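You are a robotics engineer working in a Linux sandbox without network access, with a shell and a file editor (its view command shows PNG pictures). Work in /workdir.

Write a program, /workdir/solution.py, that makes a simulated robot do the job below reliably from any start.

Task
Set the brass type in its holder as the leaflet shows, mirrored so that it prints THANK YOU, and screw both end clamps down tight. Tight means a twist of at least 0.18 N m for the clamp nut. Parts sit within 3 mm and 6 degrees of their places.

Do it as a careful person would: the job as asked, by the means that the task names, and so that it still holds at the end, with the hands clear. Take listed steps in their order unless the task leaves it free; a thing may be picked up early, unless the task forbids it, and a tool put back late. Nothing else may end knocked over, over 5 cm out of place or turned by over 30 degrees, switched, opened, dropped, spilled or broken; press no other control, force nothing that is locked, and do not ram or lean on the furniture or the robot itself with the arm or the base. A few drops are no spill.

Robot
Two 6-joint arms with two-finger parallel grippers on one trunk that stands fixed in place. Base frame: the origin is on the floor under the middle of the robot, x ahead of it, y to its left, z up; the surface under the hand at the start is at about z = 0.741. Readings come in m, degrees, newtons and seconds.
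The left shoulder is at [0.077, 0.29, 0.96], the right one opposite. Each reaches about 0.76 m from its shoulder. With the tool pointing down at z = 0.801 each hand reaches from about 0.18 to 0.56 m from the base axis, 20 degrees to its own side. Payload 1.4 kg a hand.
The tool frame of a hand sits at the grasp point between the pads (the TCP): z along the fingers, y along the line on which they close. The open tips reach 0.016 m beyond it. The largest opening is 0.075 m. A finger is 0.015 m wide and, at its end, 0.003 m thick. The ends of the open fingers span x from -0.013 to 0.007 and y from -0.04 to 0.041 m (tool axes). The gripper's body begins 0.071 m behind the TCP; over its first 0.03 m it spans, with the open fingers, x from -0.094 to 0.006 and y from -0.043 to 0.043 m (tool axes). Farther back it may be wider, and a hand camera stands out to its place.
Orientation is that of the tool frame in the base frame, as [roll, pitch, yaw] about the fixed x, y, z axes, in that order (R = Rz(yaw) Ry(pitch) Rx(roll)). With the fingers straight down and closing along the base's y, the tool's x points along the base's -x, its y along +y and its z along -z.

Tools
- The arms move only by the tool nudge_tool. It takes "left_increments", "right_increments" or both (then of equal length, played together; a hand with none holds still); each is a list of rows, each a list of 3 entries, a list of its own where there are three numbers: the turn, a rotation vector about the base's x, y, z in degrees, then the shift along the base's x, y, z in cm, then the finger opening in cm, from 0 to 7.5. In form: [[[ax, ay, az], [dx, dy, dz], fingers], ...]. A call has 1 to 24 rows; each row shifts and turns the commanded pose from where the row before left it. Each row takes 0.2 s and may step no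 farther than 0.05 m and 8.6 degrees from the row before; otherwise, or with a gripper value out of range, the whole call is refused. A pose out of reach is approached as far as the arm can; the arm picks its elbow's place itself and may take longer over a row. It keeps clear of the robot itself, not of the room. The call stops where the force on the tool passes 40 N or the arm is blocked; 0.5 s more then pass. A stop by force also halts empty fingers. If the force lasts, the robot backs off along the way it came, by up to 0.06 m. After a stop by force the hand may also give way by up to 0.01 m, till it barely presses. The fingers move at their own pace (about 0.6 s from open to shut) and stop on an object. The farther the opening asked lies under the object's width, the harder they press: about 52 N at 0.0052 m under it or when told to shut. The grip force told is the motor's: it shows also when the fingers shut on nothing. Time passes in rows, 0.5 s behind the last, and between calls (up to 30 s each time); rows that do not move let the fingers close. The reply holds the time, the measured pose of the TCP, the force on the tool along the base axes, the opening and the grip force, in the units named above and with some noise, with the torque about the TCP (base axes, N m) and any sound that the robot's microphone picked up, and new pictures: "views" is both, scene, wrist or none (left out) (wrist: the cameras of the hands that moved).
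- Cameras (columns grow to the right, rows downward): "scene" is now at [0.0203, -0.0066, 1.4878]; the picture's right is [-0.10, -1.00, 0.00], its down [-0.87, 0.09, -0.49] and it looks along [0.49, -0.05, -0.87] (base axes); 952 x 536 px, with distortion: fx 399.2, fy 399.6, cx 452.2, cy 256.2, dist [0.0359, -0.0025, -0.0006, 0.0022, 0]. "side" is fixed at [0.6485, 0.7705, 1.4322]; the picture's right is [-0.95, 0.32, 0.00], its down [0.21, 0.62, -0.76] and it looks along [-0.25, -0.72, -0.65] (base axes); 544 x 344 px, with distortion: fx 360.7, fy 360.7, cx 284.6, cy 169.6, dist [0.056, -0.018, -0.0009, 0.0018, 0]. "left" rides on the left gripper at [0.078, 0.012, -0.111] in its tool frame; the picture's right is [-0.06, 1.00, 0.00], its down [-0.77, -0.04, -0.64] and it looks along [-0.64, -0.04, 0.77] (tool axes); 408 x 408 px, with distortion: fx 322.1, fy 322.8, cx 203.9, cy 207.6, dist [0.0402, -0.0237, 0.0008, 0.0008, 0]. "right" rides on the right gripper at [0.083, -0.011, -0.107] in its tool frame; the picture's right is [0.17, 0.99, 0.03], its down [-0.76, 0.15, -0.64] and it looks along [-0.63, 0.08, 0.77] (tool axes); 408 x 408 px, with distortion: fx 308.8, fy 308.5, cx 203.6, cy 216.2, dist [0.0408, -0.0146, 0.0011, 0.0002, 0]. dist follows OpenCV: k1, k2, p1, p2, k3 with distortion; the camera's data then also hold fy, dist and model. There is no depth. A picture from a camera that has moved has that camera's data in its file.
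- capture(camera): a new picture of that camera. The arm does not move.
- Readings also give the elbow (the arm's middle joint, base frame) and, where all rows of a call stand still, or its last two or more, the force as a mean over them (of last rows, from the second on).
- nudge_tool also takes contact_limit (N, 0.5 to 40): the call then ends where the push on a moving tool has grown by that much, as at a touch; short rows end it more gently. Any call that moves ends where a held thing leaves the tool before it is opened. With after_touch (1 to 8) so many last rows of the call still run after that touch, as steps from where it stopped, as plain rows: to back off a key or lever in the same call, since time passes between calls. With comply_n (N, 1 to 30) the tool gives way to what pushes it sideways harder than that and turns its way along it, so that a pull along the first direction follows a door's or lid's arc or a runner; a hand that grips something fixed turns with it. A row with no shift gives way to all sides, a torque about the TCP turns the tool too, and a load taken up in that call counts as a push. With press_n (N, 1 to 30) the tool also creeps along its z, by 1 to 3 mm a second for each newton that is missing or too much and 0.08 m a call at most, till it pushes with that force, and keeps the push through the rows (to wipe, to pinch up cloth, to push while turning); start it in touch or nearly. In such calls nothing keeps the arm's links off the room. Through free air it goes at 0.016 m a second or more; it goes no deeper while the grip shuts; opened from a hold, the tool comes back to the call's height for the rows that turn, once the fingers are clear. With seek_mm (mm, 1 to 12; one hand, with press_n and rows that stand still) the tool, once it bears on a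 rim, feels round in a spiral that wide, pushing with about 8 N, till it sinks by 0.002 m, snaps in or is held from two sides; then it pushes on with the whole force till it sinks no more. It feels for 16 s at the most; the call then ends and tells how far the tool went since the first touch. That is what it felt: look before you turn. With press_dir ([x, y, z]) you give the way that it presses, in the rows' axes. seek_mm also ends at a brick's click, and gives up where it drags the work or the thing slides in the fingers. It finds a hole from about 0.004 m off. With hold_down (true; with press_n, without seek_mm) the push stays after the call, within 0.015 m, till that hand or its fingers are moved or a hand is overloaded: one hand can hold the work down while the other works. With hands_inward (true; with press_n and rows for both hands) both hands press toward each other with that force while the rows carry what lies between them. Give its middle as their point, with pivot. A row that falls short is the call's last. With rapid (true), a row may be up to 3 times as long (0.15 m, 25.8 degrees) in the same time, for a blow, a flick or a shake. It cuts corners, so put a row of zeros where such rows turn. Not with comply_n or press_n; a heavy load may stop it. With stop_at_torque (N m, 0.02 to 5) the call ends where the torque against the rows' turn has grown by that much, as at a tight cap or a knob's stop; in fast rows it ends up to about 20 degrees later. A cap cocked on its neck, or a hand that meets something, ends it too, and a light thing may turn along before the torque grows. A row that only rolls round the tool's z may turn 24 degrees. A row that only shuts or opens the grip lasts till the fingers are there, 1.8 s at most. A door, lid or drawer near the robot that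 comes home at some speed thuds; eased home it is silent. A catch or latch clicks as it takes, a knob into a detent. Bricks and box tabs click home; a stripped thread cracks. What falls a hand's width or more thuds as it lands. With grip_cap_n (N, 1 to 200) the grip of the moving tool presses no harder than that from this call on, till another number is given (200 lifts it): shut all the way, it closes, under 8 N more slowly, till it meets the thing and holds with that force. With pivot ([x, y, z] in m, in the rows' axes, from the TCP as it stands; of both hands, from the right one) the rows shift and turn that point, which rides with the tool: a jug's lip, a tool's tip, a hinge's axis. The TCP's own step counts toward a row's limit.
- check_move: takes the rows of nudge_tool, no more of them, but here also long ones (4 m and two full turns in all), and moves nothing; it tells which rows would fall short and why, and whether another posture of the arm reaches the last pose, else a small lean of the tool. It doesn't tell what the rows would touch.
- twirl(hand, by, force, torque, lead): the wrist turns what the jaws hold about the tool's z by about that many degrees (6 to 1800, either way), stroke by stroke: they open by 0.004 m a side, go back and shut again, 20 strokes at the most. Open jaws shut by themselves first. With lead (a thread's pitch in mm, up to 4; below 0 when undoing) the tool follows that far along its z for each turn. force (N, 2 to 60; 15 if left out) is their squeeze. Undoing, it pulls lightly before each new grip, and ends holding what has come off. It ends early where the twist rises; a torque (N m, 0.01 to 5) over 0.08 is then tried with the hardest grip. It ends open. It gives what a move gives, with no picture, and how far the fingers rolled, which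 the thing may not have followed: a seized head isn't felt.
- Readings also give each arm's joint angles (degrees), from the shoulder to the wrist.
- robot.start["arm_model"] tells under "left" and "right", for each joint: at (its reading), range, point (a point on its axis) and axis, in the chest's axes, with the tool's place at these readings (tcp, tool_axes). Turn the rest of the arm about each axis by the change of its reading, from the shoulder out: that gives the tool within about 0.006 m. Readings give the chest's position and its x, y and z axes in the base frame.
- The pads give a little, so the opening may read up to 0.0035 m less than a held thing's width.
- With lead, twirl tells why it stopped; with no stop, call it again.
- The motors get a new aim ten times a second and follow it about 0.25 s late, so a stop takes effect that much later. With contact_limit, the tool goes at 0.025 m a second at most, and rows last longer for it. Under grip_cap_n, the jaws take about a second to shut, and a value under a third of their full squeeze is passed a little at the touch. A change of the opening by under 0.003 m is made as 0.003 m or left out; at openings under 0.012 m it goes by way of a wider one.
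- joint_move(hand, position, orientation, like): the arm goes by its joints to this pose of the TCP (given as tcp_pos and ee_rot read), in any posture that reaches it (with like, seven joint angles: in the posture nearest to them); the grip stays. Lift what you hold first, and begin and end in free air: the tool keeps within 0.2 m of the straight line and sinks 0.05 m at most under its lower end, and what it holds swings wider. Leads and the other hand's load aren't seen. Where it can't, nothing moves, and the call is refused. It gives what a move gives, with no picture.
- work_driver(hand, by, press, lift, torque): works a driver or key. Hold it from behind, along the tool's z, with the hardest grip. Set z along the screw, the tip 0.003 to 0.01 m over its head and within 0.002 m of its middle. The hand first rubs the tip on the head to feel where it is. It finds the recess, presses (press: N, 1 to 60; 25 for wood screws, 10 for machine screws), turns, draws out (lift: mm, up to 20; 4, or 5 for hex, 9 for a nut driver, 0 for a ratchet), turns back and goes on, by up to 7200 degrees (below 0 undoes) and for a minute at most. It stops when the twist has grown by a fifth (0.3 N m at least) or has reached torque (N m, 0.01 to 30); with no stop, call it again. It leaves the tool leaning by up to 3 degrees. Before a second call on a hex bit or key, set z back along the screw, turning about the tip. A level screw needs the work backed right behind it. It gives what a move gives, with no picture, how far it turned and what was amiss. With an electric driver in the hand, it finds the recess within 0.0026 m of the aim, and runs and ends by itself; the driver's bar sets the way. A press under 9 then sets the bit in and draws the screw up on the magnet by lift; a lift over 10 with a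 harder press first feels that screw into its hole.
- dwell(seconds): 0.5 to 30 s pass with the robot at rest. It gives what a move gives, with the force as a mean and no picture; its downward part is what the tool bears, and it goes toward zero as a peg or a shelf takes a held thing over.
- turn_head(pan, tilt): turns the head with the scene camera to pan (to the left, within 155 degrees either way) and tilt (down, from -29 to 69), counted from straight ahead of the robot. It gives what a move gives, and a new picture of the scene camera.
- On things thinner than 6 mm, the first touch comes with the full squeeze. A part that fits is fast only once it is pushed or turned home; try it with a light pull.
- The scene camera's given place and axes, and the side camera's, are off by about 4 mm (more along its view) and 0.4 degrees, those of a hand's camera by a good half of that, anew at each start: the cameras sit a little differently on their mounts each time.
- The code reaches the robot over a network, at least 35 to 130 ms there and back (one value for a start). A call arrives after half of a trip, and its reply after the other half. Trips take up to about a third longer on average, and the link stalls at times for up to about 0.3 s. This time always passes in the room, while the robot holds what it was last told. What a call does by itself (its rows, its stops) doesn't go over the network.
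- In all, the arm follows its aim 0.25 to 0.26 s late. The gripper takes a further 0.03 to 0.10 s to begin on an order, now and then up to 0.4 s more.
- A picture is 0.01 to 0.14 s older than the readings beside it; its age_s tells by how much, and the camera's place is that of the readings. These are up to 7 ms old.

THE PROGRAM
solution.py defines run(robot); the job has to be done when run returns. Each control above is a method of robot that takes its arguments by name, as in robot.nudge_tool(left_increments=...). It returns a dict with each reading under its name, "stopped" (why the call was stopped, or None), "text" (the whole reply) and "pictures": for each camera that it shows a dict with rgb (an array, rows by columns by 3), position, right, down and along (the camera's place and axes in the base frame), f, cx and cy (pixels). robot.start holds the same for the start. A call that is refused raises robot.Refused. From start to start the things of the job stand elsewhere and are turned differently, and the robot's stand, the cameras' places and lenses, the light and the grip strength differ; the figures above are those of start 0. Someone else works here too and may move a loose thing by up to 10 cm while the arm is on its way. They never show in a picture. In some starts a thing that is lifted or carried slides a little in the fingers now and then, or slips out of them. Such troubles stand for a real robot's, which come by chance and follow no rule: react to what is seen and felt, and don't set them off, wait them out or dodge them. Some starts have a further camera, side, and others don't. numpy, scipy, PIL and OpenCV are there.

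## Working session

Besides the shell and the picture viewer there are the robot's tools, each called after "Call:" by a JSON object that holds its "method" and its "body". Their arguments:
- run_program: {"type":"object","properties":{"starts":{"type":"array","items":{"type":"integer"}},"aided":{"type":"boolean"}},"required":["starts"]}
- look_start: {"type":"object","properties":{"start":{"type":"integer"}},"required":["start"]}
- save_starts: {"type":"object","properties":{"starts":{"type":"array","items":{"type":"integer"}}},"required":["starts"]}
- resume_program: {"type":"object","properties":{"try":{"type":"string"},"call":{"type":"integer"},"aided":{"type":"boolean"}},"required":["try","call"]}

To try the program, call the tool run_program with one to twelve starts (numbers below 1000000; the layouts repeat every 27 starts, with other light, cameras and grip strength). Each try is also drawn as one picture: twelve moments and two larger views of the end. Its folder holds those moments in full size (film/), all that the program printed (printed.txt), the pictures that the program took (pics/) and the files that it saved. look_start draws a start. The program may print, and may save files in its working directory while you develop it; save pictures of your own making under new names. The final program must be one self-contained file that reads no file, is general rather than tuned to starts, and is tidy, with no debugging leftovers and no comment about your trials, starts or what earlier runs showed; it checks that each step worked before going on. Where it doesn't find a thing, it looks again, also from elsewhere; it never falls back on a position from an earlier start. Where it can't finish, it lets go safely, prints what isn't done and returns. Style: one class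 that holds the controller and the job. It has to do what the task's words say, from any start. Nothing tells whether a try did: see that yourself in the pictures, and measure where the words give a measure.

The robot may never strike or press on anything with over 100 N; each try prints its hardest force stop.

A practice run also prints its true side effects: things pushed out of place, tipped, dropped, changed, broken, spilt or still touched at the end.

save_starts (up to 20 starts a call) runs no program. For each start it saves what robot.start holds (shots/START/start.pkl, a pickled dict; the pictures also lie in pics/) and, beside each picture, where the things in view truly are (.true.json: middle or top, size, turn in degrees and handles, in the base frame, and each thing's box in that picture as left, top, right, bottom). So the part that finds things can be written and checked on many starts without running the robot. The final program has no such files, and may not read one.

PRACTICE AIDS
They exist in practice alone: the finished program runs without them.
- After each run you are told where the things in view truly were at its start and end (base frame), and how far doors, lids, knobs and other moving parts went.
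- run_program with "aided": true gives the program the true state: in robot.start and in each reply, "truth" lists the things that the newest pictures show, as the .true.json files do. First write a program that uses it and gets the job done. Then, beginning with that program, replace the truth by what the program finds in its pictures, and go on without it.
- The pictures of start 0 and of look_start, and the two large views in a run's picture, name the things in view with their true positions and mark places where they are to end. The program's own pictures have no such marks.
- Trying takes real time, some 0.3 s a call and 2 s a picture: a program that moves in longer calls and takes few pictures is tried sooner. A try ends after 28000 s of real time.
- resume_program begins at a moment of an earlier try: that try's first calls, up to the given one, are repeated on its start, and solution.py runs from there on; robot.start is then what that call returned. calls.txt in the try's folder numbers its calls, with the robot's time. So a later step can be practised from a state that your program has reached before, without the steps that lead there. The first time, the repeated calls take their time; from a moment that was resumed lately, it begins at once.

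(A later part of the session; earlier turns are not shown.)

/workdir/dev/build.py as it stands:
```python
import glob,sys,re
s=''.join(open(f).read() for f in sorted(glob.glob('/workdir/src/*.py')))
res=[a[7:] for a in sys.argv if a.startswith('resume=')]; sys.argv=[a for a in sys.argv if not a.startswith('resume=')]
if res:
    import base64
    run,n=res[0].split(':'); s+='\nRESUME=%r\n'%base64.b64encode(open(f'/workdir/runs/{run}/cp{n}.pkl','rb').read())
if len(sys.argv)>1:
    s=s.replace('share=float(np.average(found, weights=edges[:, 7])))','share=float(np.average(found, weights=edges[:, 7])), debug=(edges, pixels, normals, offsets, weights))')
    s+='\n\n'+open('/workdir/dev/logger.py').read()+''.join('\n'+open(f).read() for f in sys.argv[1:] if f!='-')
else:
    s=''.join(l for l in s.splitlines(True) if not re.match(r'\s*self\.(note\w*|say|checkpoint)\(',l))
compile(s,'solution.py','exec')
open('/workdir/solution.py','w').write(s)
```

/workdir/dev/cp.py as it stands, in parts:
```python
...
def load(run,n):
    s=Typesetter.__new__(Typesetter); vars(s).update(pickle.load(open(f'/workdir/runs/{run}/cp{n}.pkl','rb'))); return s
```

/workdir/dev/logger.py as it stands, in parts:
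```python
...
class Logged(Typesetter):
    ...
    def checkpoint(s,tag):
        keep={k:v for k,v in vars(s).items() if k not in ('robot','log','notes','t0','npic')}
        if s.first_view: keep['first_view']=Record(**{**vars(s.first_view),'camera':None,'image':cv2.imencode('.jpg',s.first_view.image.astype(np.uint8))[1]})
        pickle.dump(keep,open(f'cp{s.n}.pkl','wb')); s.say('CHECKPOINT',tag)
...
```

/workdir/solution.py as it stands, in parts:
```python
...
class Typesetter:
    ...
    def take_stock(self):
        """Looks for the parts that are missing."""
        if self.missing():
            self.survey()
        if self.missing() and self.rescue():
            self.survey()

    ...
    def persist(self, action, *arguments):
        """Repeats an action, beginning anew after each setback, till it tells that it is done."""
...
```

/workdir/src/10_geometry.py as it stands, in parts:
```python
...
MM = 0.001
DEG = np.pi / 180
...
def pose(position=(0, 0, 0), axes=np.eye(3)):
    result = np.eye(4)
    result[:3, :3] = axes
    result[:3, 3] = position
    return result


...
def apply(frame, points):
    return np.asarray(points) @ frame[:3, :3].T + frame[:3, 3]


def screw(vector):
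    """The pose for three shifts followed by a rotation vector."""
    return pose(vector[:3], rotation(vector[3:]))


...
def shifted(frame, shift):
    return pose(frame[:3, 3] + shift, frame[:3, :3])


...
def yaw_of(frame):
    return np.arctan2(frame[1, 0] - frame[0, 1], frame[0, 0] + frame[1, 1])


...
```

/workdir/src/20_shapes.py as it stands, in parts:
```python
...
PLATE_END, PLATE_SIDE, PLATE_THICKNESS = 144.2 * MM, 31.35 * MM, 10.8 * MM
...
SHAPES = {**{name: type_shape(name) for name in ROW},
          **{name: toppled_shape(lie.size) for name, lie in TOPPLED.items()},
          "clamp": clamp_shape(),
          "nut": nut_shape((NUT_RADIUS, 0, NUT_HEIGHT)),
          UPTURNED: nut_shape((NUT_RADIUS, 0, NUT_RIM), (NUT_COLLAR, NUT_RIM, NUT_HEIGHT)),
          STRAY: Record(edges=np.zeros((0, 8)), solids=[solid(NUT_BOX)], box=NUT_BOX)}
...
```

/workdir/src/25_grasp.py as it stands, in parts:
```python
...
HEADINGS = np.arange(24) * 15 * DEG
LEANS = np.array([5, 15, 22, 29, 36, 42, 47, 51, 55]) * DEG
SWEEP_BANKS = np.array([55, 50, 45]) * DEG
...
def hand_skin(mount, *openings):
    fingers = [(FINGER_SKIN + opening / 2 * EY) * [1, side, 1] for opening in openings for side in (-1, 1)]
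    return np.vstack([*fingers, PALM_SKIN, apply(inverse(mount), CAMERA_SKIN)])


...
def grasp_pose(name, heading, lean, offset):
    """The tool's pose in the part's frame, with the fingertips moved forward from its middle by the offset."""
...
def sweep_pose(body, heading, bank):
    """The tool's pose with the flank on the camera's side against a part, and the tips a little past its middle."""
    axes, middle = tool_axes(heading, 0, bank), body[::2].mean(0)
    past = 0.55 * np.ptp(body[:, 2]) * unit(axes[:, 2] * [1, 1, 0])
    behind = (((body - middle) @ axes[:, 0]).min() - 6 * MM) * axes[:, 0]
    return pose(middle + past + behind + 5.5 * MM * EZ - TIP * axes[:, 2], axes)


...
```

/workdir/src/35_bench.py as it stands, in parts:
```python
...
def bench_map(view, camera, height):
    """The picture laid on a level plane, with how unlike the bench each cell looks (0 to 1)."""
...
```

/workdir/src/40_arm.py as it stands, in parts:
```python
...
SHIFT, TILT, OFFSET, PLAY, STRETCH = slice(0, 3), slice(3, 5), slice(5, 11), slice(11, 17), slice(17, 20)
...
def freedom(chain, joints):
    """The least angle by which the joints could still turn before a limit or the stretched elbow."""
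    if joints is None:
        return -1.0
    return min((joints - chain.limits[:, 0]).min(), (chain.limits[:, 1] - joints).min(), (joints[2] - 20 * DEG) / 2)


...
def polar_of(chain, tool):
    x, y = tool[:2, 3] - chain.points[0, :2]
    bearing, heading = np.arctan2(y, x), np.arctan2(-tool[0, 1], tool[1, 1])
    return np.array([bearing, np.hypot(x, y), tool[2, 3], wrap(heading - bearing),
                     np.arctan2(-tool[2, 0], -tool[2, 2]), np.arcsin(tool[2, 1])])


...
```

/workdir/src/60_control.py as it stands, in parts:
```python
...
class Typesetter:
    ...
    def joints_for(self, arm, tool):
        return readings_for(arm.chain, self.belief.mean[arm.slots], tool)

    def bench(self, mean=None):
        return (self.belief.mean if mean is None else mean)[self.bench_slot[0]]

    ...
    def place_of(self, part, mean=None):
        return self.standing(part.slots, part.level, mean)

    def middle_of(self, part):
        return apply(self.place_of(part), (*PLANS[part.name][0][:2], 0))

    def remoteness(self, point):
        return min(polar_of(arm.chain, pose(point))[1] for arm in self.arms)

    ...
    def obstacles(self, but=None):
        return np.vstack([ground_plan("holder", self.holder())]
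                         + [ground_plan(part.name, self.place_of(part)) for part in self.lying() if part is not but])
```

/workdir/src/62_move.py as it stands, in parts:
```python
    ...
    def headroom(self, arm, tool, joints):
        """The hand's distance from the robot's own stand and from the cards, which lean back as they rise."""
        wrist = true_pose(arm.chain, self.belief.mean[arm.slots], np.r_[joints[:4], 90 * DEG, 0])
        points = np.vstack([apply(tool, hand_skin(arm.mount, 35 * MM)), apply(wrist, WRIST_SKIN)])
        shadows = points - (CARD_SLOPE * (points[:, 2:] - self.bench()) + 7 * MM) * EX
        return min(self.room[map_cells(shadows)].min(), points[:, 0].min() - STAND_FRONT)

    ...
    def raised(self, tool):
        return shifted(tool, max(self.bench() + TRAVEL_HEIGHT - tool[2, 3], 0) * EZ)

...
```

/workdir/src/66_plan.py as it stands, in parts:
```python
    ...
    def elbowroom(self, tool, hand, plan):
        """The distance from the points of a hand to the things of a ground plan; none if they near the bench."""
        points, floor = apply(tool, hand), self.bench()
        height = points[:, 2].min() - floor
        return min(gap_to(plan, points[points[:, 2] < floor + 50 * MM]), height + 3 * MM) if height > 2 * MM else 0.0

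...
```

Call:
{"method": "run_program", "body": {"starts": [1000,1001,1002,1003,1004,1005,1006,1007,1008,1009,1010,1011]}}

```text
start 1000: the program ran to its end; ended at 1767 s after 1143 calls; force stops 0; side effects: none; picture: runs/043_start1000/film.png
truly, at the start (base frame, m): letter t type middle [0.521, -0.174, 0.75], turned -25.0 degrees; letter h type middle [0.403, -0.1, 0.75], turned 166.0 degrees; letter a type middle [0.511, 0.405, 0.75], turned -177.0 degrees; letter n type middle [0.54, 0.335, 0.75], turned -124.0 degrees; letter k type middle [0.386, 0.085, 0.75], turned 124.0 degrees; heart type middle [0.581, -0.155, 0.75], turned -24.0 degrees; letter y type middle [0.585, 0.132, 0.75], turned 126.0 degrees; letter o type middle [0.654, 0.224, 0.75], turned -45.0 degrees; letter u type middle [0.568, 0.171, 0.75], turned -171.0 degrees; end clamp middle [0.429, 0.037, 0.744], turned -71.0 degrees; end clamp middle [0.573, 0.469, 0.744], turned 119.0 degrees; clamp nut middle [0.441, -0.132, 0.745], turned -153.0 degrees; clamp nut middle [0.54, -0.254, 0.745], turned 118.0 degrees; glitter jar middle [0.657, -0.541, 0.767], turned -122.0 degrees
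truly, at the end (base frame, m): letter t type middle [0.484, 0.011, 0.762], turned -96.0 degrees; letter h type middle [0.486, 0.028, 0.762], turned -96.0 degrees; letter a type middle [0.488, 0.045, 0.762], turned -96.0 degrees; letter n type middle [0.49, 0.063, 0.762], turned 83.0 degrees; letter k type middle [0.492, 0.08, 0.762], turned -97.0 degrees; heart type middle [0.494, 0.099, 0.762], turned -96.0 degrees; letter y type middle [0.496, 0.119, 0.762], turned -97.0 degrees; letter o type middle [0.498, 0.138, 0.762], turned -97.0 degrees; letter u type middle [0.501, 0.156, 0.762], turned -97.0 degrees; end clamp middle [0.505, 0.191, 0.756], turned 82.0 degrees; end clamp middle [0.481, -0.022, 0.756], turned -96.0 degrees; clamp nut middle [0.479, -0.034, 0.768], turned 38.0 degrees; clamp nut middle [0.506, 0.203, 0.768], turned 15.0 degrees; glitter jar middle [0.657, -0.541, 0.767], turned -122.0 degrees
The type is set and both clamps are tight.

start 1001: the program ran to its end; ended at 1663 s after 1086 calls; force stops 0; side effects: none; picture: runs/043_start1001/film.png
truly, at the start (base frame, m): letter t type middle [0.328, -0.044, 0.753], turned 154.0 degrees; letter h type middle [0.581, 0.067, 0.753], turned 82.0 degrees; letter a type middle [0.425, -0.025, 0.753], turned -116.0 degrees; letter n type middle [0.61, -0.333, 0.753], turned -32.0 degrees; letter k type middle [0.437, -0.252, 0.753], turned -79.0 degrees; heart type middle [0.556, -0.146, 0.753], turned 53.0 degrees; letter y type middle [0.403, 0.05, 0.753], turned -108.0 degrees; letter o type middle [0.335, 0.004, 0.753], turned 135.0 degrees; letter u type middle [0.625, -0.171, 0.753], turned 36.0 degrees; end clamp middle [0.348, -0.296, 0.747], turned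 103.0 degrees; end clamp middle [0.505, 0.29, 0.747], turned 108.0 degrees; clamp nut middle [0.607, -0.396, 0.747], turned 67.0 degrees; clamp nut middle [0.529, -0.283, 0.747], turned -168.0 degrees
truly, at the end (base frame, m): letter t type middle [0.482, -0.114, 0.765], turned -90.0 degrees; letter h type middle [0.482, -0.098, 0.765], turned 90.0 degrees; letter a type middle [0.483, -0.08, 0.765], turned -90.0 degrees; letter n type middle [0.482, -0.062, 0.765], turned 90.0 degrees; letter k type middle [0.482, -0.044, 0.765], turned -90.0 degrees; heart type middle [0.483, -0.025, 0.765], turned -91.0 degrees; letter y type middle [0.483, -0.005, 0.765], turned -91.0 degrees; letter o type middle [0.483, 0.014, 0.765], turned -90.0 degrees; letter u type middle [0.483, 0.032, 0.765], turned -90.0 degrees; end clamp middle [0.482, -0.147, 0.759], turned -90.0 degrees; end clamp middle [0.484, 0.067, 0.759], turned 90.0 degrees; clamp nut middle [0.483, 0.08, 0.77], turned -22.0 degrees; clamp nut middle [0.482, -0.16, 0.77], turned -1.0 degrees
The type is set and both clamps are tight.

start 1002: the program ran to its end; ended at 1696 s after 1121 calls; force stops 0; side effects: none; picture: runs/043_start1002/film.png
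truly, at the start (base frame, m): letter t type middle [0.398, 0.42, 0.747], turned -90.0 degrees; letter h type middle [0.353, 0.064, 0.747], turned -177.0 degrees; letter a type middle [0.316, -0.056, 0.747], turned 141.0 degrees; letter n type middle [0.62, -0.204, 0.747], turned 106.0 degrees; letter k type middle [0.65, 0.042, 0.747], turned 93.0 degrees; heart type middle [0.286, 0.28, 0.747], turned -47.0 degrees; letter y type middle [0.538, 0.287, 0.747], turned -102.0 degrees; letter o type middle [0.545, 0.153, 0.747], turned 60.0 degrees; letter u type middle [0.363, 0.165, 0.747], turned 152.0 degrees; end clamp middle [0.538, 0.206, 0.741], turned -167.0 degrees; end clamp middle [0.402, -0.234, 0.741], turned 18.0 degrees; clamp nut middle [0.494, -0.155, 0.741], turned 92.0 degrees; clamp nut middle [0.393, 0.002, 0.741], turned 112.0 degrees; leaflet middle [0.706, 0.398, 0.868], turned -91.0 degrees
truly, at the end (base frame, m): letter t type middle [0.454, 0.018, 0.759], turned -83.0 degrees; letter h type middle [0.452, 0.034, 0.759], turned -83.0 degrees; letter a type middle [0.45, 0.052, 0.759], turned -83.0 degrees; letter n type middle [0.448, 0.071, 0.759], turned -84.0 degrees; letter k type middle [0.446, 0.088, 0.759], turned -83.0 degrees; heart type middle [0.443, 0.108, 0.759], turned -84.0 degrees; letter y type middle [0.441, 0.128, 0.759], turned -83.0 degrees; letter o type middle [0.439, 0.147, 0.759], turned -83.0 degrees; letter u type middle [0.437, 0.165, 0.759], turned -84.0 degrees; end clamp middle [0.433, 0.199, 0.753], turned 96.0 degrees; end clamp middle [0.458, -0.015, 0.753], turned -83.0 degrees; clamp nut middle [0.432, 0.211, 0.764], turned 8.0 degrees; clamp nut middle [0.459, -0.027, 0.764], turned -108.0 degrees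; leaflet middle [0.706, 0.398, 0.868], turned -91.0 degrees
The type is set and both clamps are tight.

start 1003: the program ran to its end; ended at 2107 s after 1408 calls; force stops 0; side effects: none; picture: runs/043_start1003/film.png
truly, at the start (base frame, m): letter t type middle [0.573, -0.262, 0.743], turned 55.0 degrees; letter h type middle [0.533, 0.041, 0.743], turned -97.0 degrees; letter a type middle [0.358, 0.126, 0.743], turned 51.0 degrees; letter n type middle [0.544, -0.02, 0.743], turned -127.0 degrees; letter k type middle [0.519, 0.24, 0.743], turned 109.0 degrees; heart type middle [0.642, -0.007, 0.743], turned 74.0 degrees; letter y type middle [0.57, 0.208, 0.743], turned 79.0 degrees; letter o type middle [0.35, -0.167, 0.743], turned -3.0 degrees; letter u type middle [0.582, -0.187, 0.743], turned -108.0 degrees; end clamp middle [0.439, -0.182, 0.737], turned -122.0 degrees; end clamp middle [0.581, 0.098, 0.737], turned 165.0 degrees; clamp nut middle [0.622, -0.135, 0.737], turned -177.0 degrees; clamp nut middle [0.538, -0.162, 0.737], turned -79.0 degrees
truly, at the end (base frame, m): letter t type middle [0.49, -0.017, 0.755], turned -87.0 degrees; letter h type middle [0.489, 0.0, 0.755], turned -87.0 degrees; letter a type middle [0.488, 0.018, 0.755], turned -87.0 degrees; letter n type middle [0.487, 0.036, 0.755], turned -87.0 degrees; letter k type middle [0.486, 0.055, 0.755], turned -88.0 degrees; heart type middle [0.486, 0.074, 0.755], turned -87.0 degrees; letter y type middle [0.484, 0.094, 0.755], turned -88.0 degrees; letter o type middle [0.484, 0.113, 0.755], turned -87.0 degrees; letter u type middle [0.483, 0.131, 0.755], turned -87.0 degrees; end clamp middle [0.492, -0.05, 0.749], turned -87.0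 degrees; end clamp middle [0.48, 0.165, 0.749], turned 93.0 degrees; clamp nut middle [0.48, 0.177, 0.76], turned 95.0 degrees; clamp nut middle [0.492, -0.062, 0.76], turned 139.0 degrees
Setback: stopped in row 9 (left hand): the held thing left the tool; the commanded pose is now the measured one
Setback: stopped in row 9 (left hand): the held thing left the tool; the commanded pose is now the measured one
Setback: stopped in row 8 (right hand): the held thing left the tool; the commanded pose is now the measured one
Setback: stopped in row 7 (right hand): the held thing left the tool; the commanded pose is now the measured one
The type is set and both clamps are tight.

start 1004: the program ran to its end; ended at 1585 s after 999 calls; force stops 0; side effects: none; picture: runs/043_start1004/film.png
truly, at the start (base frame, m): letter t type middle [0.428, 0.29, 0.755], turned -108.0 degrees; letter h type middle [0.579, 0.085, 0.755], turned -30.0 degrees; letter a type middle [0.617, 0.33, 0.755], turned 156.0 degrees; letter n type middle [0.536, 0.253, 0.755], turned -135.0 degrees; letter k type middle [0.599, -0.009, 0.755], turned -172.0 degrees; heart type middle [0.538, 0.119, 0.755], turned -149.0 degrees; letter y type middle [0.365, -0.188, 0.755], turned 24.0 degrees; letter o type middle [0.554, 0.186, 0.755], turned -176.0 degrees; letter u type middle [0.333, 0.074, 0.755], turned 95.0 degrees; end clamp middle [0.481, -0.163, 0.749], turned -145.0 degrees; end clamp middle [0.388, 0.182, 0.749], turned 175.0 degrees; clamp nut middle [0.556, -0.272, 0.75], turned 131.0 degrees; clamp nut middle [0.602, -0.128, 0.75], turned 23.0 degrees
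truly, at the end (base frame, m): letter t type middle [0.477, 0.035, 0.767], turned -93.0 degrees; letter h type middle [0.477, 0.052, 0.767], turned -93.0 degrees; letter a type middle [0.478, 0.069, 0.767], turned -93.0 degrees; letter n type middle [0.479, 0.088, 0.767], turned -92.0 degrees; letter k type middle [0.48, 0.105, 0.767], turned -92.0 degrees; heart type middle [0.48, 0.123, 0.767], turned -92.0 degrees; letter y type middle [0.481, 0.144, 0.767], turned -92.0 degrees; letter o type middle [0.482, 0.163, 0.767], turned -92.0 degrees; letter u type middle [0.482, 0.181, 0.767], turned -92.0 degrees; end clamp middle [0.475, 0.002, 0.761], turned -93.0 degrees; end clamp middle [0.484, 0.216, 0.761], turned 88.0 degrees; clamp nut middle [0.475, -0.011, 0.773], turned -60.0 degrees; clamp nut middle [0.484, 0.228, 0.773], turned -91.0 degrees
Setback: the nut is not where it was
The type is set and both clamps are tight.

start 1005: the program ran to its end; ended at 1687 s after 1157 calls; force stops 0; side effects: none; picture: runs/043_start1005/film.png
truly, at the start (base frame, m): letter t type middle [0.542, 0.374, 0.746], turned 69.0 degrees; letter h type middle [0.646, 0.335, 0.746], turned -29.0 degrees; letter a type middle [0.423, 0.123, 0.746], turned 171.0 degrees; letter n type middle [0.369, -0.02, 0.746], turned 24.0 degrees; letter k type middle [0.374, 0.403, 0.746], turned -89.0 degrees; heart type middle [0.637, 0.124, 0.746], turned 59.0 degrees; letter y type middle [0.583, 0.106, 0.746], turned 169.0 degrees; letter o type middle [0.559, 0.34, 0.746], turned -67.0 degrees; letter u type middle [0.383, 0.109, 0.746], turned -92.0 degrees; end clamp middle [0.37, -0.128, 0.74], turned 14.0 degrees; end clamp middle [0.419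, 0.339, 0.74], turned 61.0 degrees; clamp nut middle [0.501, -0.135, 0.74], turned 47.0 degrees; clamp nut middle [0.697, -0.096, 0.74], turned 103.0 degrees
truly, at the end (base frame, m): letter t type middle [0.531, 0.055, 0.758], turned -90.0 degrees; letter h type middle [0.531, 0.071, 0.758], turned -90.0 degrees; letter a type middle [0.531, 0.089, 0.758], turned -90.0 degrees; letter n type middle [0.531, 0.107, 0.758], turned 90.0 degrees; letter k type middle [0.531, 0.124, 0.758], turned -90.0 degrees; heart type middle [0.531, 0.143, 0.758], turned -90.0 degrees; letter y type middle [0.531, 0.163, 0.758], turned -90.0 degrees; letter o type middle [0.53, 0.183, 0.758], turned 90.0 degrees; letter u type middle [0.531, 0.201, 0.758], turned -90.0 degrees; end clamp middle [0.531, 0.235, 0.752], turned 89.0 degrees; end clamp middle [0.53, 0.021, 0.752], turned -90.0 degrees; clamp nut middle [0.53, 0.248, 0.763], turned -7.0 degrees; clamp nut middle [0.531, 0.009, 0.763], turned -66.0 degrees
Setback: the K is not where it was
The type is set and both clamps are tight.

start 1006: the program ran to its end; ended at 1952 s after 1361 calls; force stops 0; side effects: none; picture: runs/043_start1006/film.png
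truly, at the start (base frame, m): letter t type middle [0.604, 0.18, 0.747], turned -2.0 degrees; letter h type middle [0.484, 0.16, 0.747], turned 134.0 degrees; letter a type middle [0.406, -0.01, 0.747], turned -74.0 degrees; letter n type middle [0.699, -0.086, 0.747], turned -98.0 degrees; letter k type middle [0.572, 0.247, 0.747], turned 173.0 degrees; heart type middle [0.384, 0.271, 0.747], turned 106.0 degrees; letter y type middle [0.449, 0.097, 0.747], turned -43.0 degrees; letter o type middle [0.456, -0.032, 0.747], turned -147.0 degrees; letter u type middle [0.53, 0.33, 0.747], turned -145.0 degrees; end clamp middle [0.488, 0.046, 0.74], turned -43.0 degrees; end clamp middle [0.68, 0.005, 0.74], turned 58.0 degrees; clamp nut middle [0.518, -0.294, 0.741], turned -87.0 degrees; clamp nut middle [0.411, 0.38, 0.741], turned 12.0 degrees
truly, at the end (base frame, m): letter t type middle [0.56, 0.002, 0.759], turned -86.0 degrees; letter h type middle [0.56, 0.018, 0.759], turned 94.0 degrees; letter a type middle [0.558, 0.036, 0.759], turned -86.0 degrees; letter n type middle [0.557, 0.054, 0.759], turned 94.0 degrees; letter k type middle [0.556, 0.073, 0.759], turned -86.0 degrees; heart type middle [0.555, 0.091, 0.759], turned -86.0 degrees; letter y type middle [0.553, 0.111, 0.759], turned -86.0 degrees; letter o type middle [0.552, 0.129, 0.759], turned 94.0 degrees; letter u type middle [0.551, 0.147, 0.759], turned -86.0 degrees; end clamp middle [0.549, 0.182, 0.752], turned 94.0 degrees; end clamp middle [0.562, -0.032, 0.752], turned -86.0 degrees; clamp nut middle [0.563, -0.044, 0.764], turned 81.0 degrees; clamp nut middle [0.547, 0.194, 0.764], turned -76.0 degrees
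Setback: the T did not go into its seat
The type is set and both clamps are tight.

start 1007: the program ran to its end; ended at 847 s after 407 calls; force stops 0; side effects: none; picture: runs/043_start1007/film.png
truly, at the start (base frame, m): letter t type middle [0.695, -0.02, 0.753], turned 56.0 degrees; letter h type middle [0.571, -0.057, 0.753], turned 4.0 degrees; letter a type middle [0.478, 0.292, 0.753], turned 24.0 degrees; letter n type middle [0.55, 0.035, 0.753], turned 6.0 degrees; letter k type middle [0.378, -0.095, 0.753], turned 120.0 degrees; heart type middle [0.571, -0.18, 0.753], turned 38.0 degrees; letter y type middle [0.366, 0.054, 0.753], turned 128.0 degrees; letter o type middle [0.516, 0.168, 0.753], turned -70.0 degrees; letter u type middle [0.394, 0.241, 0.753], turned 104.0 degrees; end clamp middle [0.569, -0.383, 0.746], turned 156.0 degrees; end clamp middle [0.539, 0.277, 0.746], turned -139.0 degrees; clamp nut middle [0.413, -0.211, 0.747], turned -16.0 degrees; clamp nut middle [0.503, -0.393, 0.747], turned 163.0 degrees; proof card middle [0.725, -0.271, 0.848], turned -93.0 degrees
truly, at the end (base frame, m): letter t type middle [0.695, -0.02, 0.753], turned 56.0 degrees; letter h type middle [0.321, 0.0, 0.753], turned 30.0 degrees; letter a type middle [0.478, 0.292, 0.753], turned 24.0 degrees; letter n type middle [0.364, -0.041, 0.753], turned 0.0 degrees; letter k type middle [0.378, -0.095, 0.753], turned 120.0 degrees; heart type middle [0.571, -0.18, 0.753], turned 38.0 degrees; letter y type middle [0.366, 0.054, 0.753], turned 128.0 degrees; letter o type middle [0.516, 0.168, 0.753], turned -70.0 degrees; letter u type middle [0.394, 0.241, 0.753], turned 104.0 degrees; end clamp middle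 [0.479, -0.108, 0.758], turned -91.0 degrees; end clamp middle [0.539, 0.277, 0.746], turned -139.0 degrees; clamp nut middle [0.478, -0.121, 0.77], turned 104.0 degrees; clamp nut middle [0.503, -0.393, 0.747], turned 163.0 degrees
Setback: there is no way to grip the T
Setback: there is no way to grip the T
Setback: there is no way to grip the T
Setback: there is no way to grip the T
Setback: there is no way to grip the T
Setback: there is no way to grip the T
Setback: there is no way to grip the T
Setback: there is no way to grip the T
Setback: there is no way to grip the T
Setback: there is no way to grip the T
Setback: there is no way to grip the T
Setback: there is no way to grip the T
Setback: there is no way to grip the T
Setback: there is no way to grip the T
Setback: there is no way to grip the T
Setback: there is no way to grip the T
Setback: there is no way to grip the T
Setback: there is no way to grip the T
Setback: there is no way to grip the T
Setback: there is no way to grip the T
Not done: T, H, A, N, K, heart, Y, O, U, clamp, nut

start 1008: the program ran to its end; ended at 1834 s after 1221 calls; force stops 0; side effects: none; picture: runs/043_start1008/film.png
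truly, at the start (base frame, m): letter t type middle [0.628, 0.182, 0.743], turned 36.0 degrees; letter h type middle [0.448, 0.338, 0.743], turned 159.0 degrees; letter a type middle [0.267, -0.108, 0.743], turned -46.0 degrees; letter n type middle [0.429, 0.129, 0.743], turned -136.0 degrees; letter k type middle [0.474, 0.49, 0.743], turned 160.0 degrees; heart type middle [0.646, 0.294, 0.743], turned 134.0 degrees; letter y type middle [0.616, 0.103, 0.743], turned 140.0 degrees; letter o type middle [0.548, 0.412, 0.743], turned 36.0 degrees; letter u type middle [0.565, -0.098, 0.743], turned -11.0 degrees; end clamp middle [0.552, -0.227, 0.736], turned -10.0 degrees; end clamp middle [0.562, 0.289, 0.736], turned 105.0 degrees; clamp nut middle [0.615, 0.033, 0.737], turned 51.0 degrees; clamp nut middle [0.374, 0.087, 0.737], turned 29.0 degrees
truly, at the end (base frame, m): letter t type middle [0.499, -0.001, 0.755], turned -96.0 degrees; letter h type middle [0.501, 0.015, 0.755], turned 84.0 degrees; letter a type middle [0.503, 0.033, 0.755], turned -96.0 degrees; letter n type middle [0.504, 0.051, 0.755], turned 84.0 degrees; letter k type middle [0.506, 0.067, 0.755], turned -96.0 degrees; heart type middle [0.508, 0.086, 0.755], turned -96.0 degrees; letter y type middle [0.51, 0.106, 0.755], turned -96.0 degrees; letter o type middle [0.512, 0.126, 0.755], turned 85.0 degrees; letter u type middle [0.514, 0.145, 0.755], turned -96.0 degrees; end clamp middle [0.518, 0.179, 0.748], turned 84.0 degrees; end clamp middle [0.495, -0.034, 0.748], turned -96.0 degrees; clamp nut middle [0.519, 0.192, 0.76], turned -36.0 degrees; clamp nut middle [0.494, -0.046, 0.76], turned -151.0 degrees; glitter jar middle [0.669, -0.531, 0.752], turned -74.0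 degrees
The type is set and both clamps are tight.

start 1009: the program ran to its end; ended at 1657 s after 1116 calls; force stops 0; side effects: none; picture: runs/043_start1009/film.png
truly, at the start (base frame, m): letter t type middle [0.556, 0.156, 0.759], turned 125.0 degrees; letter h type middle [0.578, -0.008, 0.759], turned -147.0 degrees; letter a type middle [0.312, 0.038, 0.759], turned -41.0 degrees; letter n type middle [0.376, 0.391, 0.759], turned 104.0 degrees; letter k type middle [0.339, 0.297, 0.759], turned 83.0 degrees; heart type middle [0.359, 0.129, 0.759], turned 164.0 degrees; letter y type middle [0.441, 0.259, 0.759], turned -131.0 degrees; letter o type middle [0.571, 0.086, 0.759], turned 141.0 degrees; letter u type middle [0.528, 0.206, 0.759], turned -14.0 degrees; end clamp middle [0.265, -0.131, 0.752], turned -151.0 degrees; end clamp middle [0.503, 0.061, 0.752], turned -37.0 degrees; clamp nut middle [0.564, 0.444, 0.753], turned -96.0 degrees; clamp nut middle [0.512, -0.265, 0.753], turned 121.0 degrees; leaflet middle [0.74, 0.335, 0.88], turned -84.0 degrees; proof card middle [0.637, -0.239, 0.854], turned -82.0 degrees
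truly, at the end (base frame, m): letter t type middle [0.442, 0.008, 0.771], turned -84.0 degrees; letter h type middle [0.44, 0.024, 0.771], turned -84.0 degrees; letter a type middle [0.438, 0.042, 0.771], turned -84.0 degrees; letter n type middle [0.436, 0.06, 0.771], turned -84.0 degrees; letter k type middle [0.434, 0.077, 0.771], turned -84.0 degrees; heart type middle [0.432, 0.098, 0.771], turned -84.0 degrees; letter y type middle [0.43, 0.118, 0.771], turned -84.0 degrees; letter o type middle [0.428, 0.136, 0.771], turned 96.0 degrees; letter u type middle [0.426, 0.155, 0.771], turned -84.0 degrees; end clamp middle [0.422, 0.189, 0.764], turned 96.0 degrees; end clamp middle [0.445, -0.025, 0.764], turned -84.0 degrees; clamp nut middle [0.421, 0.201, 0.776], turned 120.0 degrees; clamp nut middle [0.446, -0.037, 0.776], turned -38.0 degrees
The type is set and both clamps are tight.

start 1010: the program ran to its end; ended at 1945 s after 1262 calls; force stops 0; side effects: none; picture: runs/043_start1010/film.png
truly, at the start (base frame, m): letter t type middle [0.423, -0.152, 0.744], turned -30.0 degrees; letter h type middle [0.398, 0.048, 0.744], turned -90.0 degrees; letter a type middle [0.484, -0.193, 0.744], turned -137.0 degrees; letter n type middle [0.671, 0.053, 0.744], turned -146.0 degrees; letter k type middle [0.631, 0.076, 0.744], turned 137.0 degrees; heart type middle [0.545, 0.131, 0.744], turned -68.0 degrees; letter y type middle [0.363, -0.1, 0.744], turned -167.0 degrees; letter o type middle [0.582, -0.304, 0.744], turned -51.0 degrees; letter u type middle [0.692, -0.249, 0.744], turned 24.0 degrees; end clamp middle [0.459, -0.107, 0.738], turned 106.0 degrees; end clamp middle [0.622, -0.137, 0.738], turned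 -6.0 degrees; clamp nut middle [0.537, -0.48, 0.738], turned 46.0 degrees; clamp nut middle [0.54, 0.242, 0.738], turned 46.0 degrees
truly, at the end (base frame, m): letter t type middle [0.548, -0.138, 0.756], turned -86.0 degrees; letter h type middle [0.547, -0.122, 0.756], turned -86.0 degrees; letter a type middle [0.545, -0.104, 0.756], turned -86.0 degrees; letter n type middle [0.545, -0.086, 0.756], turned 94.0 degrees; letter k type middle [0.543, -0.069, 0.756], turned -86.0 degrees; heart type middle [0.542, -0.05, 0.756], turned -86.0 degrees; letter y type middle [0.541, -0.03, 0.756], turned -87.0 degrees; letter o type middle [0.539, -0.009, 0.756], turned 94.0 degrees; letter u type middle [0.538, 0.009, 0.756], turned -87.0 degrees; end clamp middle [0.55, -0.172, 0.75], turned -86.0 degrees; end clamp middle [0.536, 0.043, 0.75], turned 93.0 degrees; clamp nut middle [0.551, -0.183, 0.761], turned -90.0 degrees; clamp nut middle [0.535, 0.056, 0.761], turned -34.0 degrees
The type is set and both clamps are tight.

start 1011: the program ran to its end; ended at 2386 s after 1705 calls; force stops 0; side effects: none; picture: runs/043_start1011/film.png
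truly, at the start (base frame, m): letter t type middle [0.465, -0.002, 0.749], turned 127.0 degrees; letter h type middle [0.706, 0.021, 0.749], turned 133.0 degrees; letter a type middle [0.384, -0.001, 0.749], turned -121.0 degrees; letter n type middle [0.651, 0.283, 0.749], turned -75.0 degrees; letter k type middle [0.555, -0.167, 0.749], turned -80.0 degrees; heart type middle [0.645, 0.146, 0.749], turned -129.0 degrees; letter y type middle [0.418, 0.298, 0.749], turned 111.0 degrees; letter o type middle [0.513, -0.305, 0.749], turned 126.0 degrees; letter u type middle [0.6, 0.299, 0.749], turned -168.0 degrees; end clamp middle [0.505, -0.398, 0.742], turned 85.0 degrees; end clamp middle [0.453, 0.083, 0.742], turned -151.0 degrees; clamp nut middle [0.486, 0.373, 0.743], turned 103.0 degrees; clamp nut middle [0.394, -0.21, 0.743], turned 157.0 degrees
truly, at the end (base frame, m): letter t type middle [0.539, -0.059, 0.761], turned -95.0 degrees; letter h type middle [0.54, -0.042, 0.761], turned 85.0 degrees; letter a type middle [0.542, -0.024, 0.761], turned -95.0 degrees; letter n type middle [0.544, -0.005, 0.761], turned -96.0 degrees; letter k type middle [0.545, 0.013, 0.761], turned -96.0 degrees; heart type middle [0.547, 0.032, 0.761], turned -96.0 degrees; letter y type middle [0.549, 0.051, 0.761], turned -96.0 degrees; letter o type middle [0.551, 0.07, 0.761], turned 84.0 degrees; letter u type middle [0.552, 0.088, 0.761], turned -96.0 degrees; end clamp middle [0.535, -0.092, 0.754], turned -96.0 degrees; end clamp middle [0.556, 0.122, 0.754], turned 85.0 degrees; clamp nut middle [0.556, 0.134, 0.766], turned -8.0 degrees; clamp nut middle [0.534, -0.104, 0.766], turned -73.0 degrees
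Setback: stopped in row 7 (left hand): the held thing left the tool; the commanded pose is now the measured one
Setback: stopped in row 9 (right hand): the held thing left the tool; the commanded pose is now the measured one
The type is set and both clamps are tight.
```

```bash
cd /workdir; ls runs/043_start1007 runs/043_start1007/film; ls runs/043_start1007/pics | head -5; ls runs/043_start1007/pics | wc -l
```

```text
runs/043_start1007:
calls.txt
film
film.png
pics
printed.txt
solution.py

runs/043_start1007/film:
00_0s.png
01_76s.png
02_172s.png
03_223s.png
04_315s.png
05_434s.png
06_607s.png
07_739s.png
08_785s.png
09_804s.png
10_832s.png
11_847s.png
000_left.json
000_left.png
000_right.json
000_right.png
000_scene.json
224
```

View /workdir/runs/043_start1007/film.png

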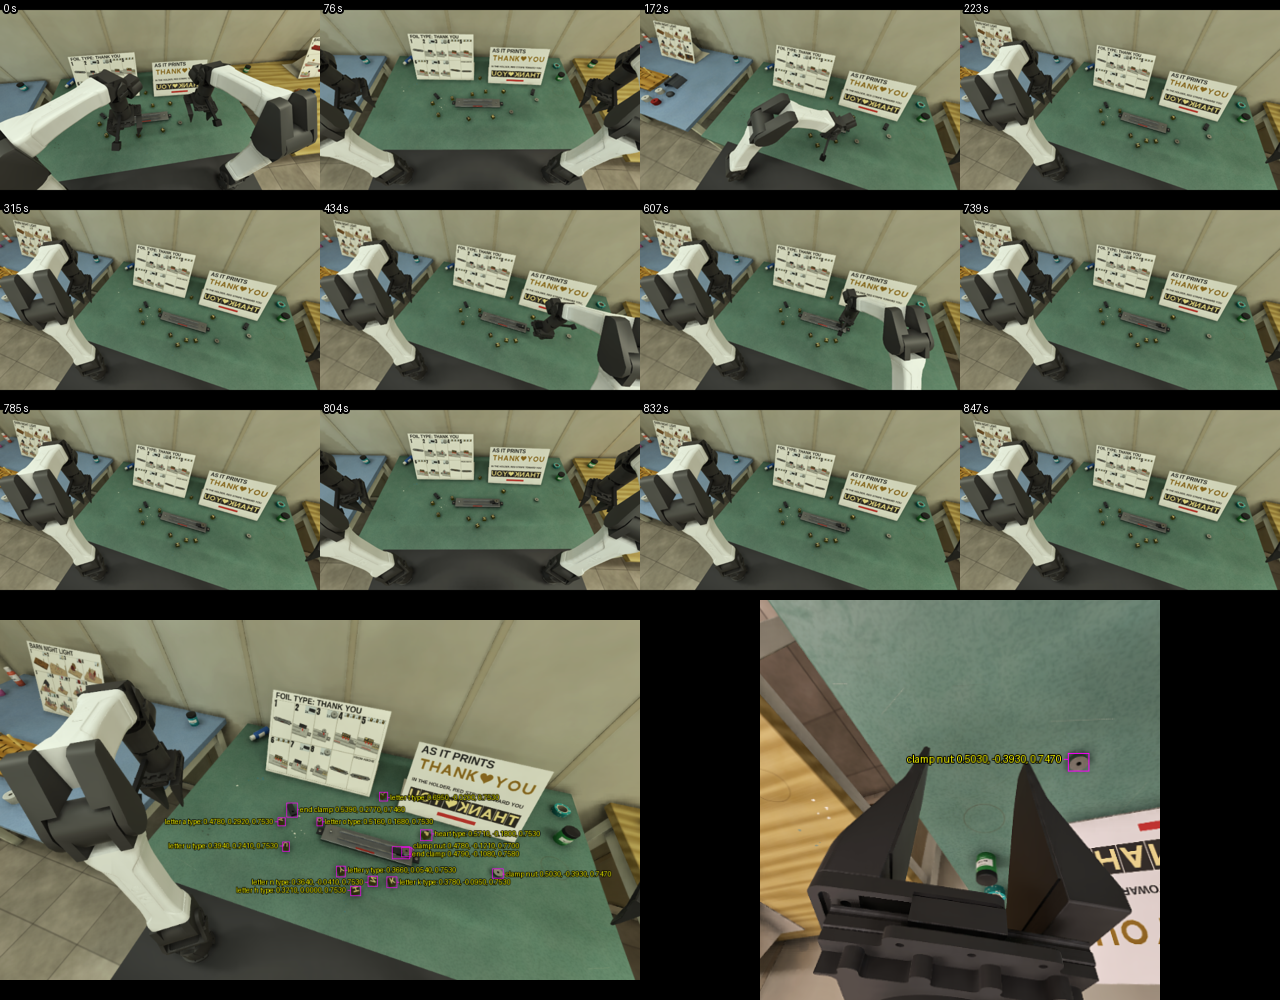

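```bash
cd /workdir; cp solution.py dev/sol_043.py; cat dev/x_gather.py dev/cp.py; ls shots | wc -l; ls shots | sort -n | tr '\n' ' '; cat > dev/x_first.py <<'E'
class First(Logged):
    def work(s):
        s.persist(s.prepare); s.take_stock(); s.checkpoint('surveyed')
JOB=First
E
python3 dev/build.py dev/x_first.py
```

```text
class G(Logged):
    def work(s):
        s.persist(s.prepare); print(s.persist(s.gather)); s.checkpoint('end')
JOB=G
import glob,re,sys,time,pickle
src=''.join(open(f).read() for f in sorted(glob.glob('/workdir/src/*.py')))
exec(''.join(l for l in src.splitlines(True) if not re.match(r'\s*self\.(note\w*|say|checkpoint)\(',l)))
np.set_printoptions(precision=3,suppress=True,linewidth=200)
def load(run,n):
    s=Typesetter.__new__(Typesetter); vars(s).update(pickle.load(open(f'/workdir/runs/{run}/cp{n}.pkl','rb'))); return s
30
0 1 2 3 4 5 6 7 8 9 10 11 12 13 14 15 16 17 18 19 20 21 22 23 24 25 26 27 39 66 
```

Call:
{"method": "run_program", "body": {"starts": [1007], "aided": true}}

```text
start 1007: the program ran to its end; ended at 130 s after 62 calls; force stops 0; side effects: none; picture: runs/044_start1007/film.png
truly, at the start (base frame, m): letter t type middle [0.695, -0.02, 0.753], turned 56.0 degrees; letter h type middle [0.571, -0.057, 0.753], turned 4.0 degrees; letter a type middle [0.478, 0.292, 0.753], turned 24.0 degrees; letter n type middle [0.55, 0.035, 0.753], turned 6.0 degrees; letter k type middle [0.378, -0.095, 0.753], turned 120.0 degrees; heart type middle [0.571, -0.18, 0.753], turned 38.0 degrees; letter y type middle [0.366, 0.054, 0.753], turned 128.0 degrees; letter o type middle [0.516, 0.168, 0.753], turned -70.0 degrees; letter u type middle [0.394, 0.241, 0.753], turned 104.0 degrees; end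 clamp middle [0.569, -0.383, 0.746], turned 156.0 degrees; end clamp middle [0.539, 0.277, 0.746], turned -139.0 degrees; clamp nut middle [0.413, -0.211, 0.747], turned -16.0 degrees; clamp nut middle [0.503, -0.393, 0.747], turned 163.0 degrees; proof card middle [0.725, -0.271, 0.848], turned -93.0 degrees
truly, at the end (base frame, m): letter t type middle [0.695, -0.02, 0.753], turned 56.0 degrees; letter h type middle [0.591, -0.106, 0.753], turned 2.0 degrees; letter a type middle [0.478, 0.292, 0.753], turned 24.0 degrees; letter n type middle [0.55, 0.035, 0.753], turned 6.0 degrees; letter k type middle [0.378, -0.095, 0.753], turned 120.0 degrees; heart type middle [0.571, -0.18, 0.753], turned 38.0 degrees; letter y type middle [0.366, 0.054, 0.753], turned 128.0 degrees; letter o type middle [0.516, 0.168, 0.753], turned -70.0 degrees; letter u type middle [0.394, 0.241, 0.753], turned 104.0 degrees; end clamp middle [0.569, -0.383, 0.746], turned 156.0 degrees; end clamp middle [0.539, 0.277, 0.746], turned -139.0 degrees; clamp nut middle [0.413, -0.211, 0.747], turned -16.0 degrees; clamp nut middle [0.503, -0.393, 0.747], turned 163.0 degrees
calls 62 pics 32 t 130 real 115 cpu 25
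```

```bash
cd /workdir/dev; ls ../runs/044_start1007 | tr '\n' ' '; cat > t_tmp.py <<'E'
from cp import *
s=load('044_start1007',62)
T=[p for p in s.parts if p.name=='T'][0]
print(s.place_of(T)[:3,3], yaw_of(s.place_of(T))/DEG, s.remoteness(s.middle_of(T)), [polar_of(a.chain,s.place_of(T))[:2] for a in s.arms])
for a in s.arms: print(a.hand, s.belief.mean[a.slots][SHIFT]*1e3, s.belief.mean[a.slots][3:11]/DEG, s.belief.mean[a.slots][STRETCH]*1e3)
middle=s.middle_of(T); plan=s.obstacles(T); body=apply(s.place_of(T),SHAPES['T'].box)
for arm,side,angle,bank in itertools.product(s.arms,(-1,1),np.arange(40,121,10)*DEG,SWEEP_BANKS):
    heading=polar_of(arm.chain,pose(middle))[0]-side*angle
    touch,hand=sweep_pose(body,heading,side*bank),hand_skin(arm.mount,0); way=touch[:3,0]
    tool=shifted(touch,-10*MM*way); j=s.joints_for(arm,tool)
    if freedom(arm.chain,j)>0: print(arm.hand,side,round(angle/DEG),round(bank/DEG),'free %.1f up %.1f head %.0f elbow %.0f'%(freedom(arm.chain,j)/DEG,freedom(arm.chain,s.joints_for(arm,s.raised(tool)))/DEG,s.headroom(arm,tool,j)*1e3,s.elbowroom(tool,hand,plan)*1e3),(j/DEG).round())
for arm,h,lean in itertools.product(s.arms,HEADINGS,LEANS[-4:]):
    tool=s.place_of(T)@grasp_pose('T',h,lean,-7*MM); j=s.joints_for(arm,tool)
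    if freedom(arm.chain,j)>0: print('grasp',arm.hand,round(h/DEG),round(lean/DEG),'free %.1f up %.1f head %.0f elbow %.0f'%(freedom(arm.chain,j)/DEG,freedom(arm.chain,s.joints_for(arm,s.raised(tool)))/DEG,s.headroom(arm,tool,j)*1e3,s.elbowroom(tool,hand_skin(arm.mount,.03),plan)*1e3),(j/DEG).round())
v=s.first_view; v.image=cv2.imdecode(v.image,1).astype(np.float32); cam=v.pose@screw(s.belief.mean[s.head_slots])
b=bench_map(v,cam,s.bench()+PLATE_THICKNESS); im=b.image[:,:,::-1].clip(0,255).astype(np.uint8).copy(); im[s.room==0,2]=255; im[s.room==0,1]//=2
cv2.imwrite('/tmp/m.png',cv2.resize(im.transpose(1,0,2)[::-1,::-1],None,fx=2,fy=2))
E
python3 t_tmp.py
```

```text
calls.txt cp0.pkl cp62.pkl film film.png log.pkl notes.txt pics printed.txt solution.py [ 0.693 -0.02   0.743] 56.31953288053673 0.692587204707178 [array([-0.468,  0.709]), array([0.416, 0.693])]
left [0.174 1.139 0.449] [ 0.527 -0.061 -0.397  0.255 -0.641  1.07  -2.1   -0.67 ] [-0.113  0.51   0.597]
right [ 1.262  0.812 -1.407] [-0.337 -0.591  0.437  0.292 -0.437  1.486  1.4    2.901] [-3.593 -0.174 -2.883]
left -1 90 55 free 11.4 up 13.1 head 0 elbow 6 [20. 83. 43. -2. 86. 87.]
left -1 90 50 free 4.3 up 5.7 head 0 elbow 6 [21. 88. 29. 13. 87. 87.]
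left -1 100 55 free 16.2 up 17.6 head 0 elbow 6 [23. 79. 52. -7. 96. 94.]
left -1 100 50 free 11.7 up 12.5 head 0 elbow 6 [23. 81. 43.  5. 96. 95.]
left -1 100 45 free 2.9 up 2.4 head 0 elbow 6 [23. 87. 26. 21. 96. 95.]
left -1 110 55 free 16.3 up 16.4 head 0 elbow 6 [ 25.  77.  57.  -8. 107. 102.]
left -1 110 50 free 14.5 up 15.1 head 0 elbow 6 [ 25.  78.  49.   4. 105. 103.]
left -1 110 45 free 8.5 up 8.1 head 0 elbow 6 [ 25.  82.  37.  17. 104. 104.]
left -1 120 55 free 8.1 up 8.1 head 0 elbow 6 [ 28.  76.  57.  -4. 117. 110.]
left -1 120 50 free 6.4 up 6.5 head 0 elbow 6 [ 27.  77.  50.   7. 114. 112.]
left -1 120 45 free 5.0 up 5.1 head 0 elbow 6 [ 27.  81.  38.  19. 112. 113.]
left 1 90 55 free 11.3 up 13.0 head 2 elbow 5 [ 34.  83.  43.  -1.  98. -85.]
left 1 90 50 free 4.1 up 5.5 head 2 elbow 6 [ 34.  88.  28.  13.  97. -85.]
left 1 100 55 free 16.1 up 17.5 head 8 elbow 6 [ 32.  79.  52.  -7.  87. -92.]
left 1 100 50 free 11.6 up 12.4 head 6 elbow 6 [ 32.  81.  43.   5.  88. -92.]
left 1 100 45 free 2.6 up 2.0 head 3 elbow 6 [ 32.  88.  25.  21.  88. -93.]
left 1 110 55 free 18.2 up 18.6 head 12 elbow 6 [ 29.  77.  56.  -8.  77. -99.]
left 1 110 50 free 14.4 up 15.0 head 10 elbow 6 [  30.   78.   49.    4.   78. -100.]
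left 1 110 45 free 8.2 up 7.9 head 8 elbow 6 [  30.   82.   36.   17.   80. -101.]
left 1 120 55 free 10.4 up 10.4 head 0 elbow 6 [  27.   76.   57.   -5.   67. -108.]
left 1 120 50 free 8.7 up 8.6 head 0 elbow 6 [  27.   78.   49.    6.   69. -109.]
left 1 120 45 free 7.2 up 7.2 head 0 elbow 6 [  28.   81.   38.   19.   71. -111.]
right -1 80 55 free 10.3 up 12.1 head 0 elbow 6 [ 33.  84.  41.   1. 104. -81.]
right -1 80 50 free 0.2 up 2.1 head 0 elbow 6 [ 33.  92.  20.  19. 103. -80.]
right -1 90 55 free 17.7 up 18.9 head 2 elbow 6 [ 31.  77.  55.  -8.  94. -88.]
right -1 90 50 free 13.6 up 14.1 head 0 elbow 6 [ 31.  79.  47.   3.  94. -88.]
right -1 90 45 free 6.1 up 5.3 head 0 elbow 6 [ 31.  84.  32.  18.  93. -87.]
right -1 100 55 free 21.5 up 22.6 head 4 elbow -3 [ 28.  74.  63. -13.  84. -95.]
right -1 100 50 free 18.3 up 18.7 head 4 elbow 6 [ 29.  75.  57.  -2.  84. -96.]
right -1 100 45 free 13.4 up 13.0 head 2 elbow 6 [ 29.  77.  47.  10.  85. -96.]
right -1 110 55 free 15.2 up 15.1 head 0 elbow 4 [  26.   72.   67.  -13.   74. -103.]
right -1 110 50 free 14.1 up 14.1 head 0 elbow 4 [  26.   73.   61.   -3.   75. -104.]
right -1 110 45 free 13.2 up 13.1 head 0 elbow 3 [  26.   75.   52.    8.   76. -105.]
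right -1 120 55 free 6.7 up 6.7 head 0 elbow 6 [  23.   72.   66.  -10.   64. -111.]
right -1 120 50 free 5.0 up 4.9 head 0 elbow 6 [  23.   73.   60.    0.   66. -113.]
right -1 120 45 free 3.5 up 3.5 head 0 elbow 6 [  24.   74.   53.   11.   68. -114.]
right 1 80 55 free 10.3 up 12.1 head 0 elbow 6 [14. 84. 41.  1. 72. 76.]
right 1 90 55 free 17.7 up 18.9 head 0 elbow 6 [16. 78. 55. -9. 82. 83.]
right 1 90 50 free 13.5 up 14.1 head 0 elbow 6 [16. 79. 47.  3. 83. 83.]
right 1 90 45 free 5.9 up 5.0 head 0 elbow 6 [16. 85. 32. 18. 83. 82.]
right 1 100 55 free 21.5 up 22.6 head 0 elbow 6 [ 18.  74.  63. -13.  92.  90.]
right 1 100 50 free 18.2 up 18.7 head 0 elbow 6 [18. 75. 56. -2. 92. 91.]
right 1 100 45 free 13.3 up 12.9 head 0 elbow 6 [18. 78. 47. 10. 92. 91.]
right 1 110 55 free 20.1 up 20.1 head 0 elbow 6 [ 21.  72.  67. -13. 103.  98.]
right 1 110 50 free 19.1 up 19.1 head 0 elbow 6 [ 21.  73.  61.  -3. 102.  99.]
right 1 110 45 free 16.1 up 15.8 head 0 elbow 6 [ 21.  75.  52.   8. 100. 100.]
right 1 120 55 free 11.6 up 11.7 head 0 elbow -3 [ 24.  72.  66. -10. 113. 106.]
right 1 120 50 free 10.0 up 10.0 head 0 elbow 6 [ 24.  72.  61.   0. 111. 108.]
right 1 120 45 free 8.6 up 8.7 head 0 elbow 6 [ 23.  74.  53.  11. 109. 109.]
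grasp left 255 55 free 1.0 up -57.3 head 0 elbow 0 [ 23.  88.  22.  17.  70. -15.]
grasp left 270 55 free 10.2 up 9.4 head 12 elbow 0 [26. 79. 40.  5. 85. -4.]
grasp left 285 55 free 9.8 up 9.1 head 20 elbow 0 [ 29.  79.  40.   6. 100.   7.]
grasp right 300 55 free 8.5 up 6.9 head 23 elbow 0 [ 29.  80.  37.  12. 115.  18.]
grasp right 315 51 free 10.6 up 8.8 head 9 elbow 12 [ 26.  77.  41.  11. 100.   7.]
grasp right 315 55 free 16.0 up 15.4 head 13 elbow 0 [ 26.  73.  52.  -0. 101.   6.]
grasp right 330 47 free 2.5 up -57.3 head 2 elbow 12 [23. 84. 25. 23. 86. -5.]
grasp right 330 51 free 12.5 up 11.1 head 2 elbow 13 [23. 75. 45.  8. 86. -4.]
grasp right 330 55 free 17.5 up 16.9 head 2 elbow 0 [23. 72. 55. -3. 86. -4.]
grasp right 345 51 free 8.4 up 6.1 head 0 elbow 10 [ 20.  79.  37.  14.  72. -16.]
grasp right 345 55 free 14.5 up 13.8 head 0 elbow 0 [ 20.  75.  49.   2.  71. -15.]
```

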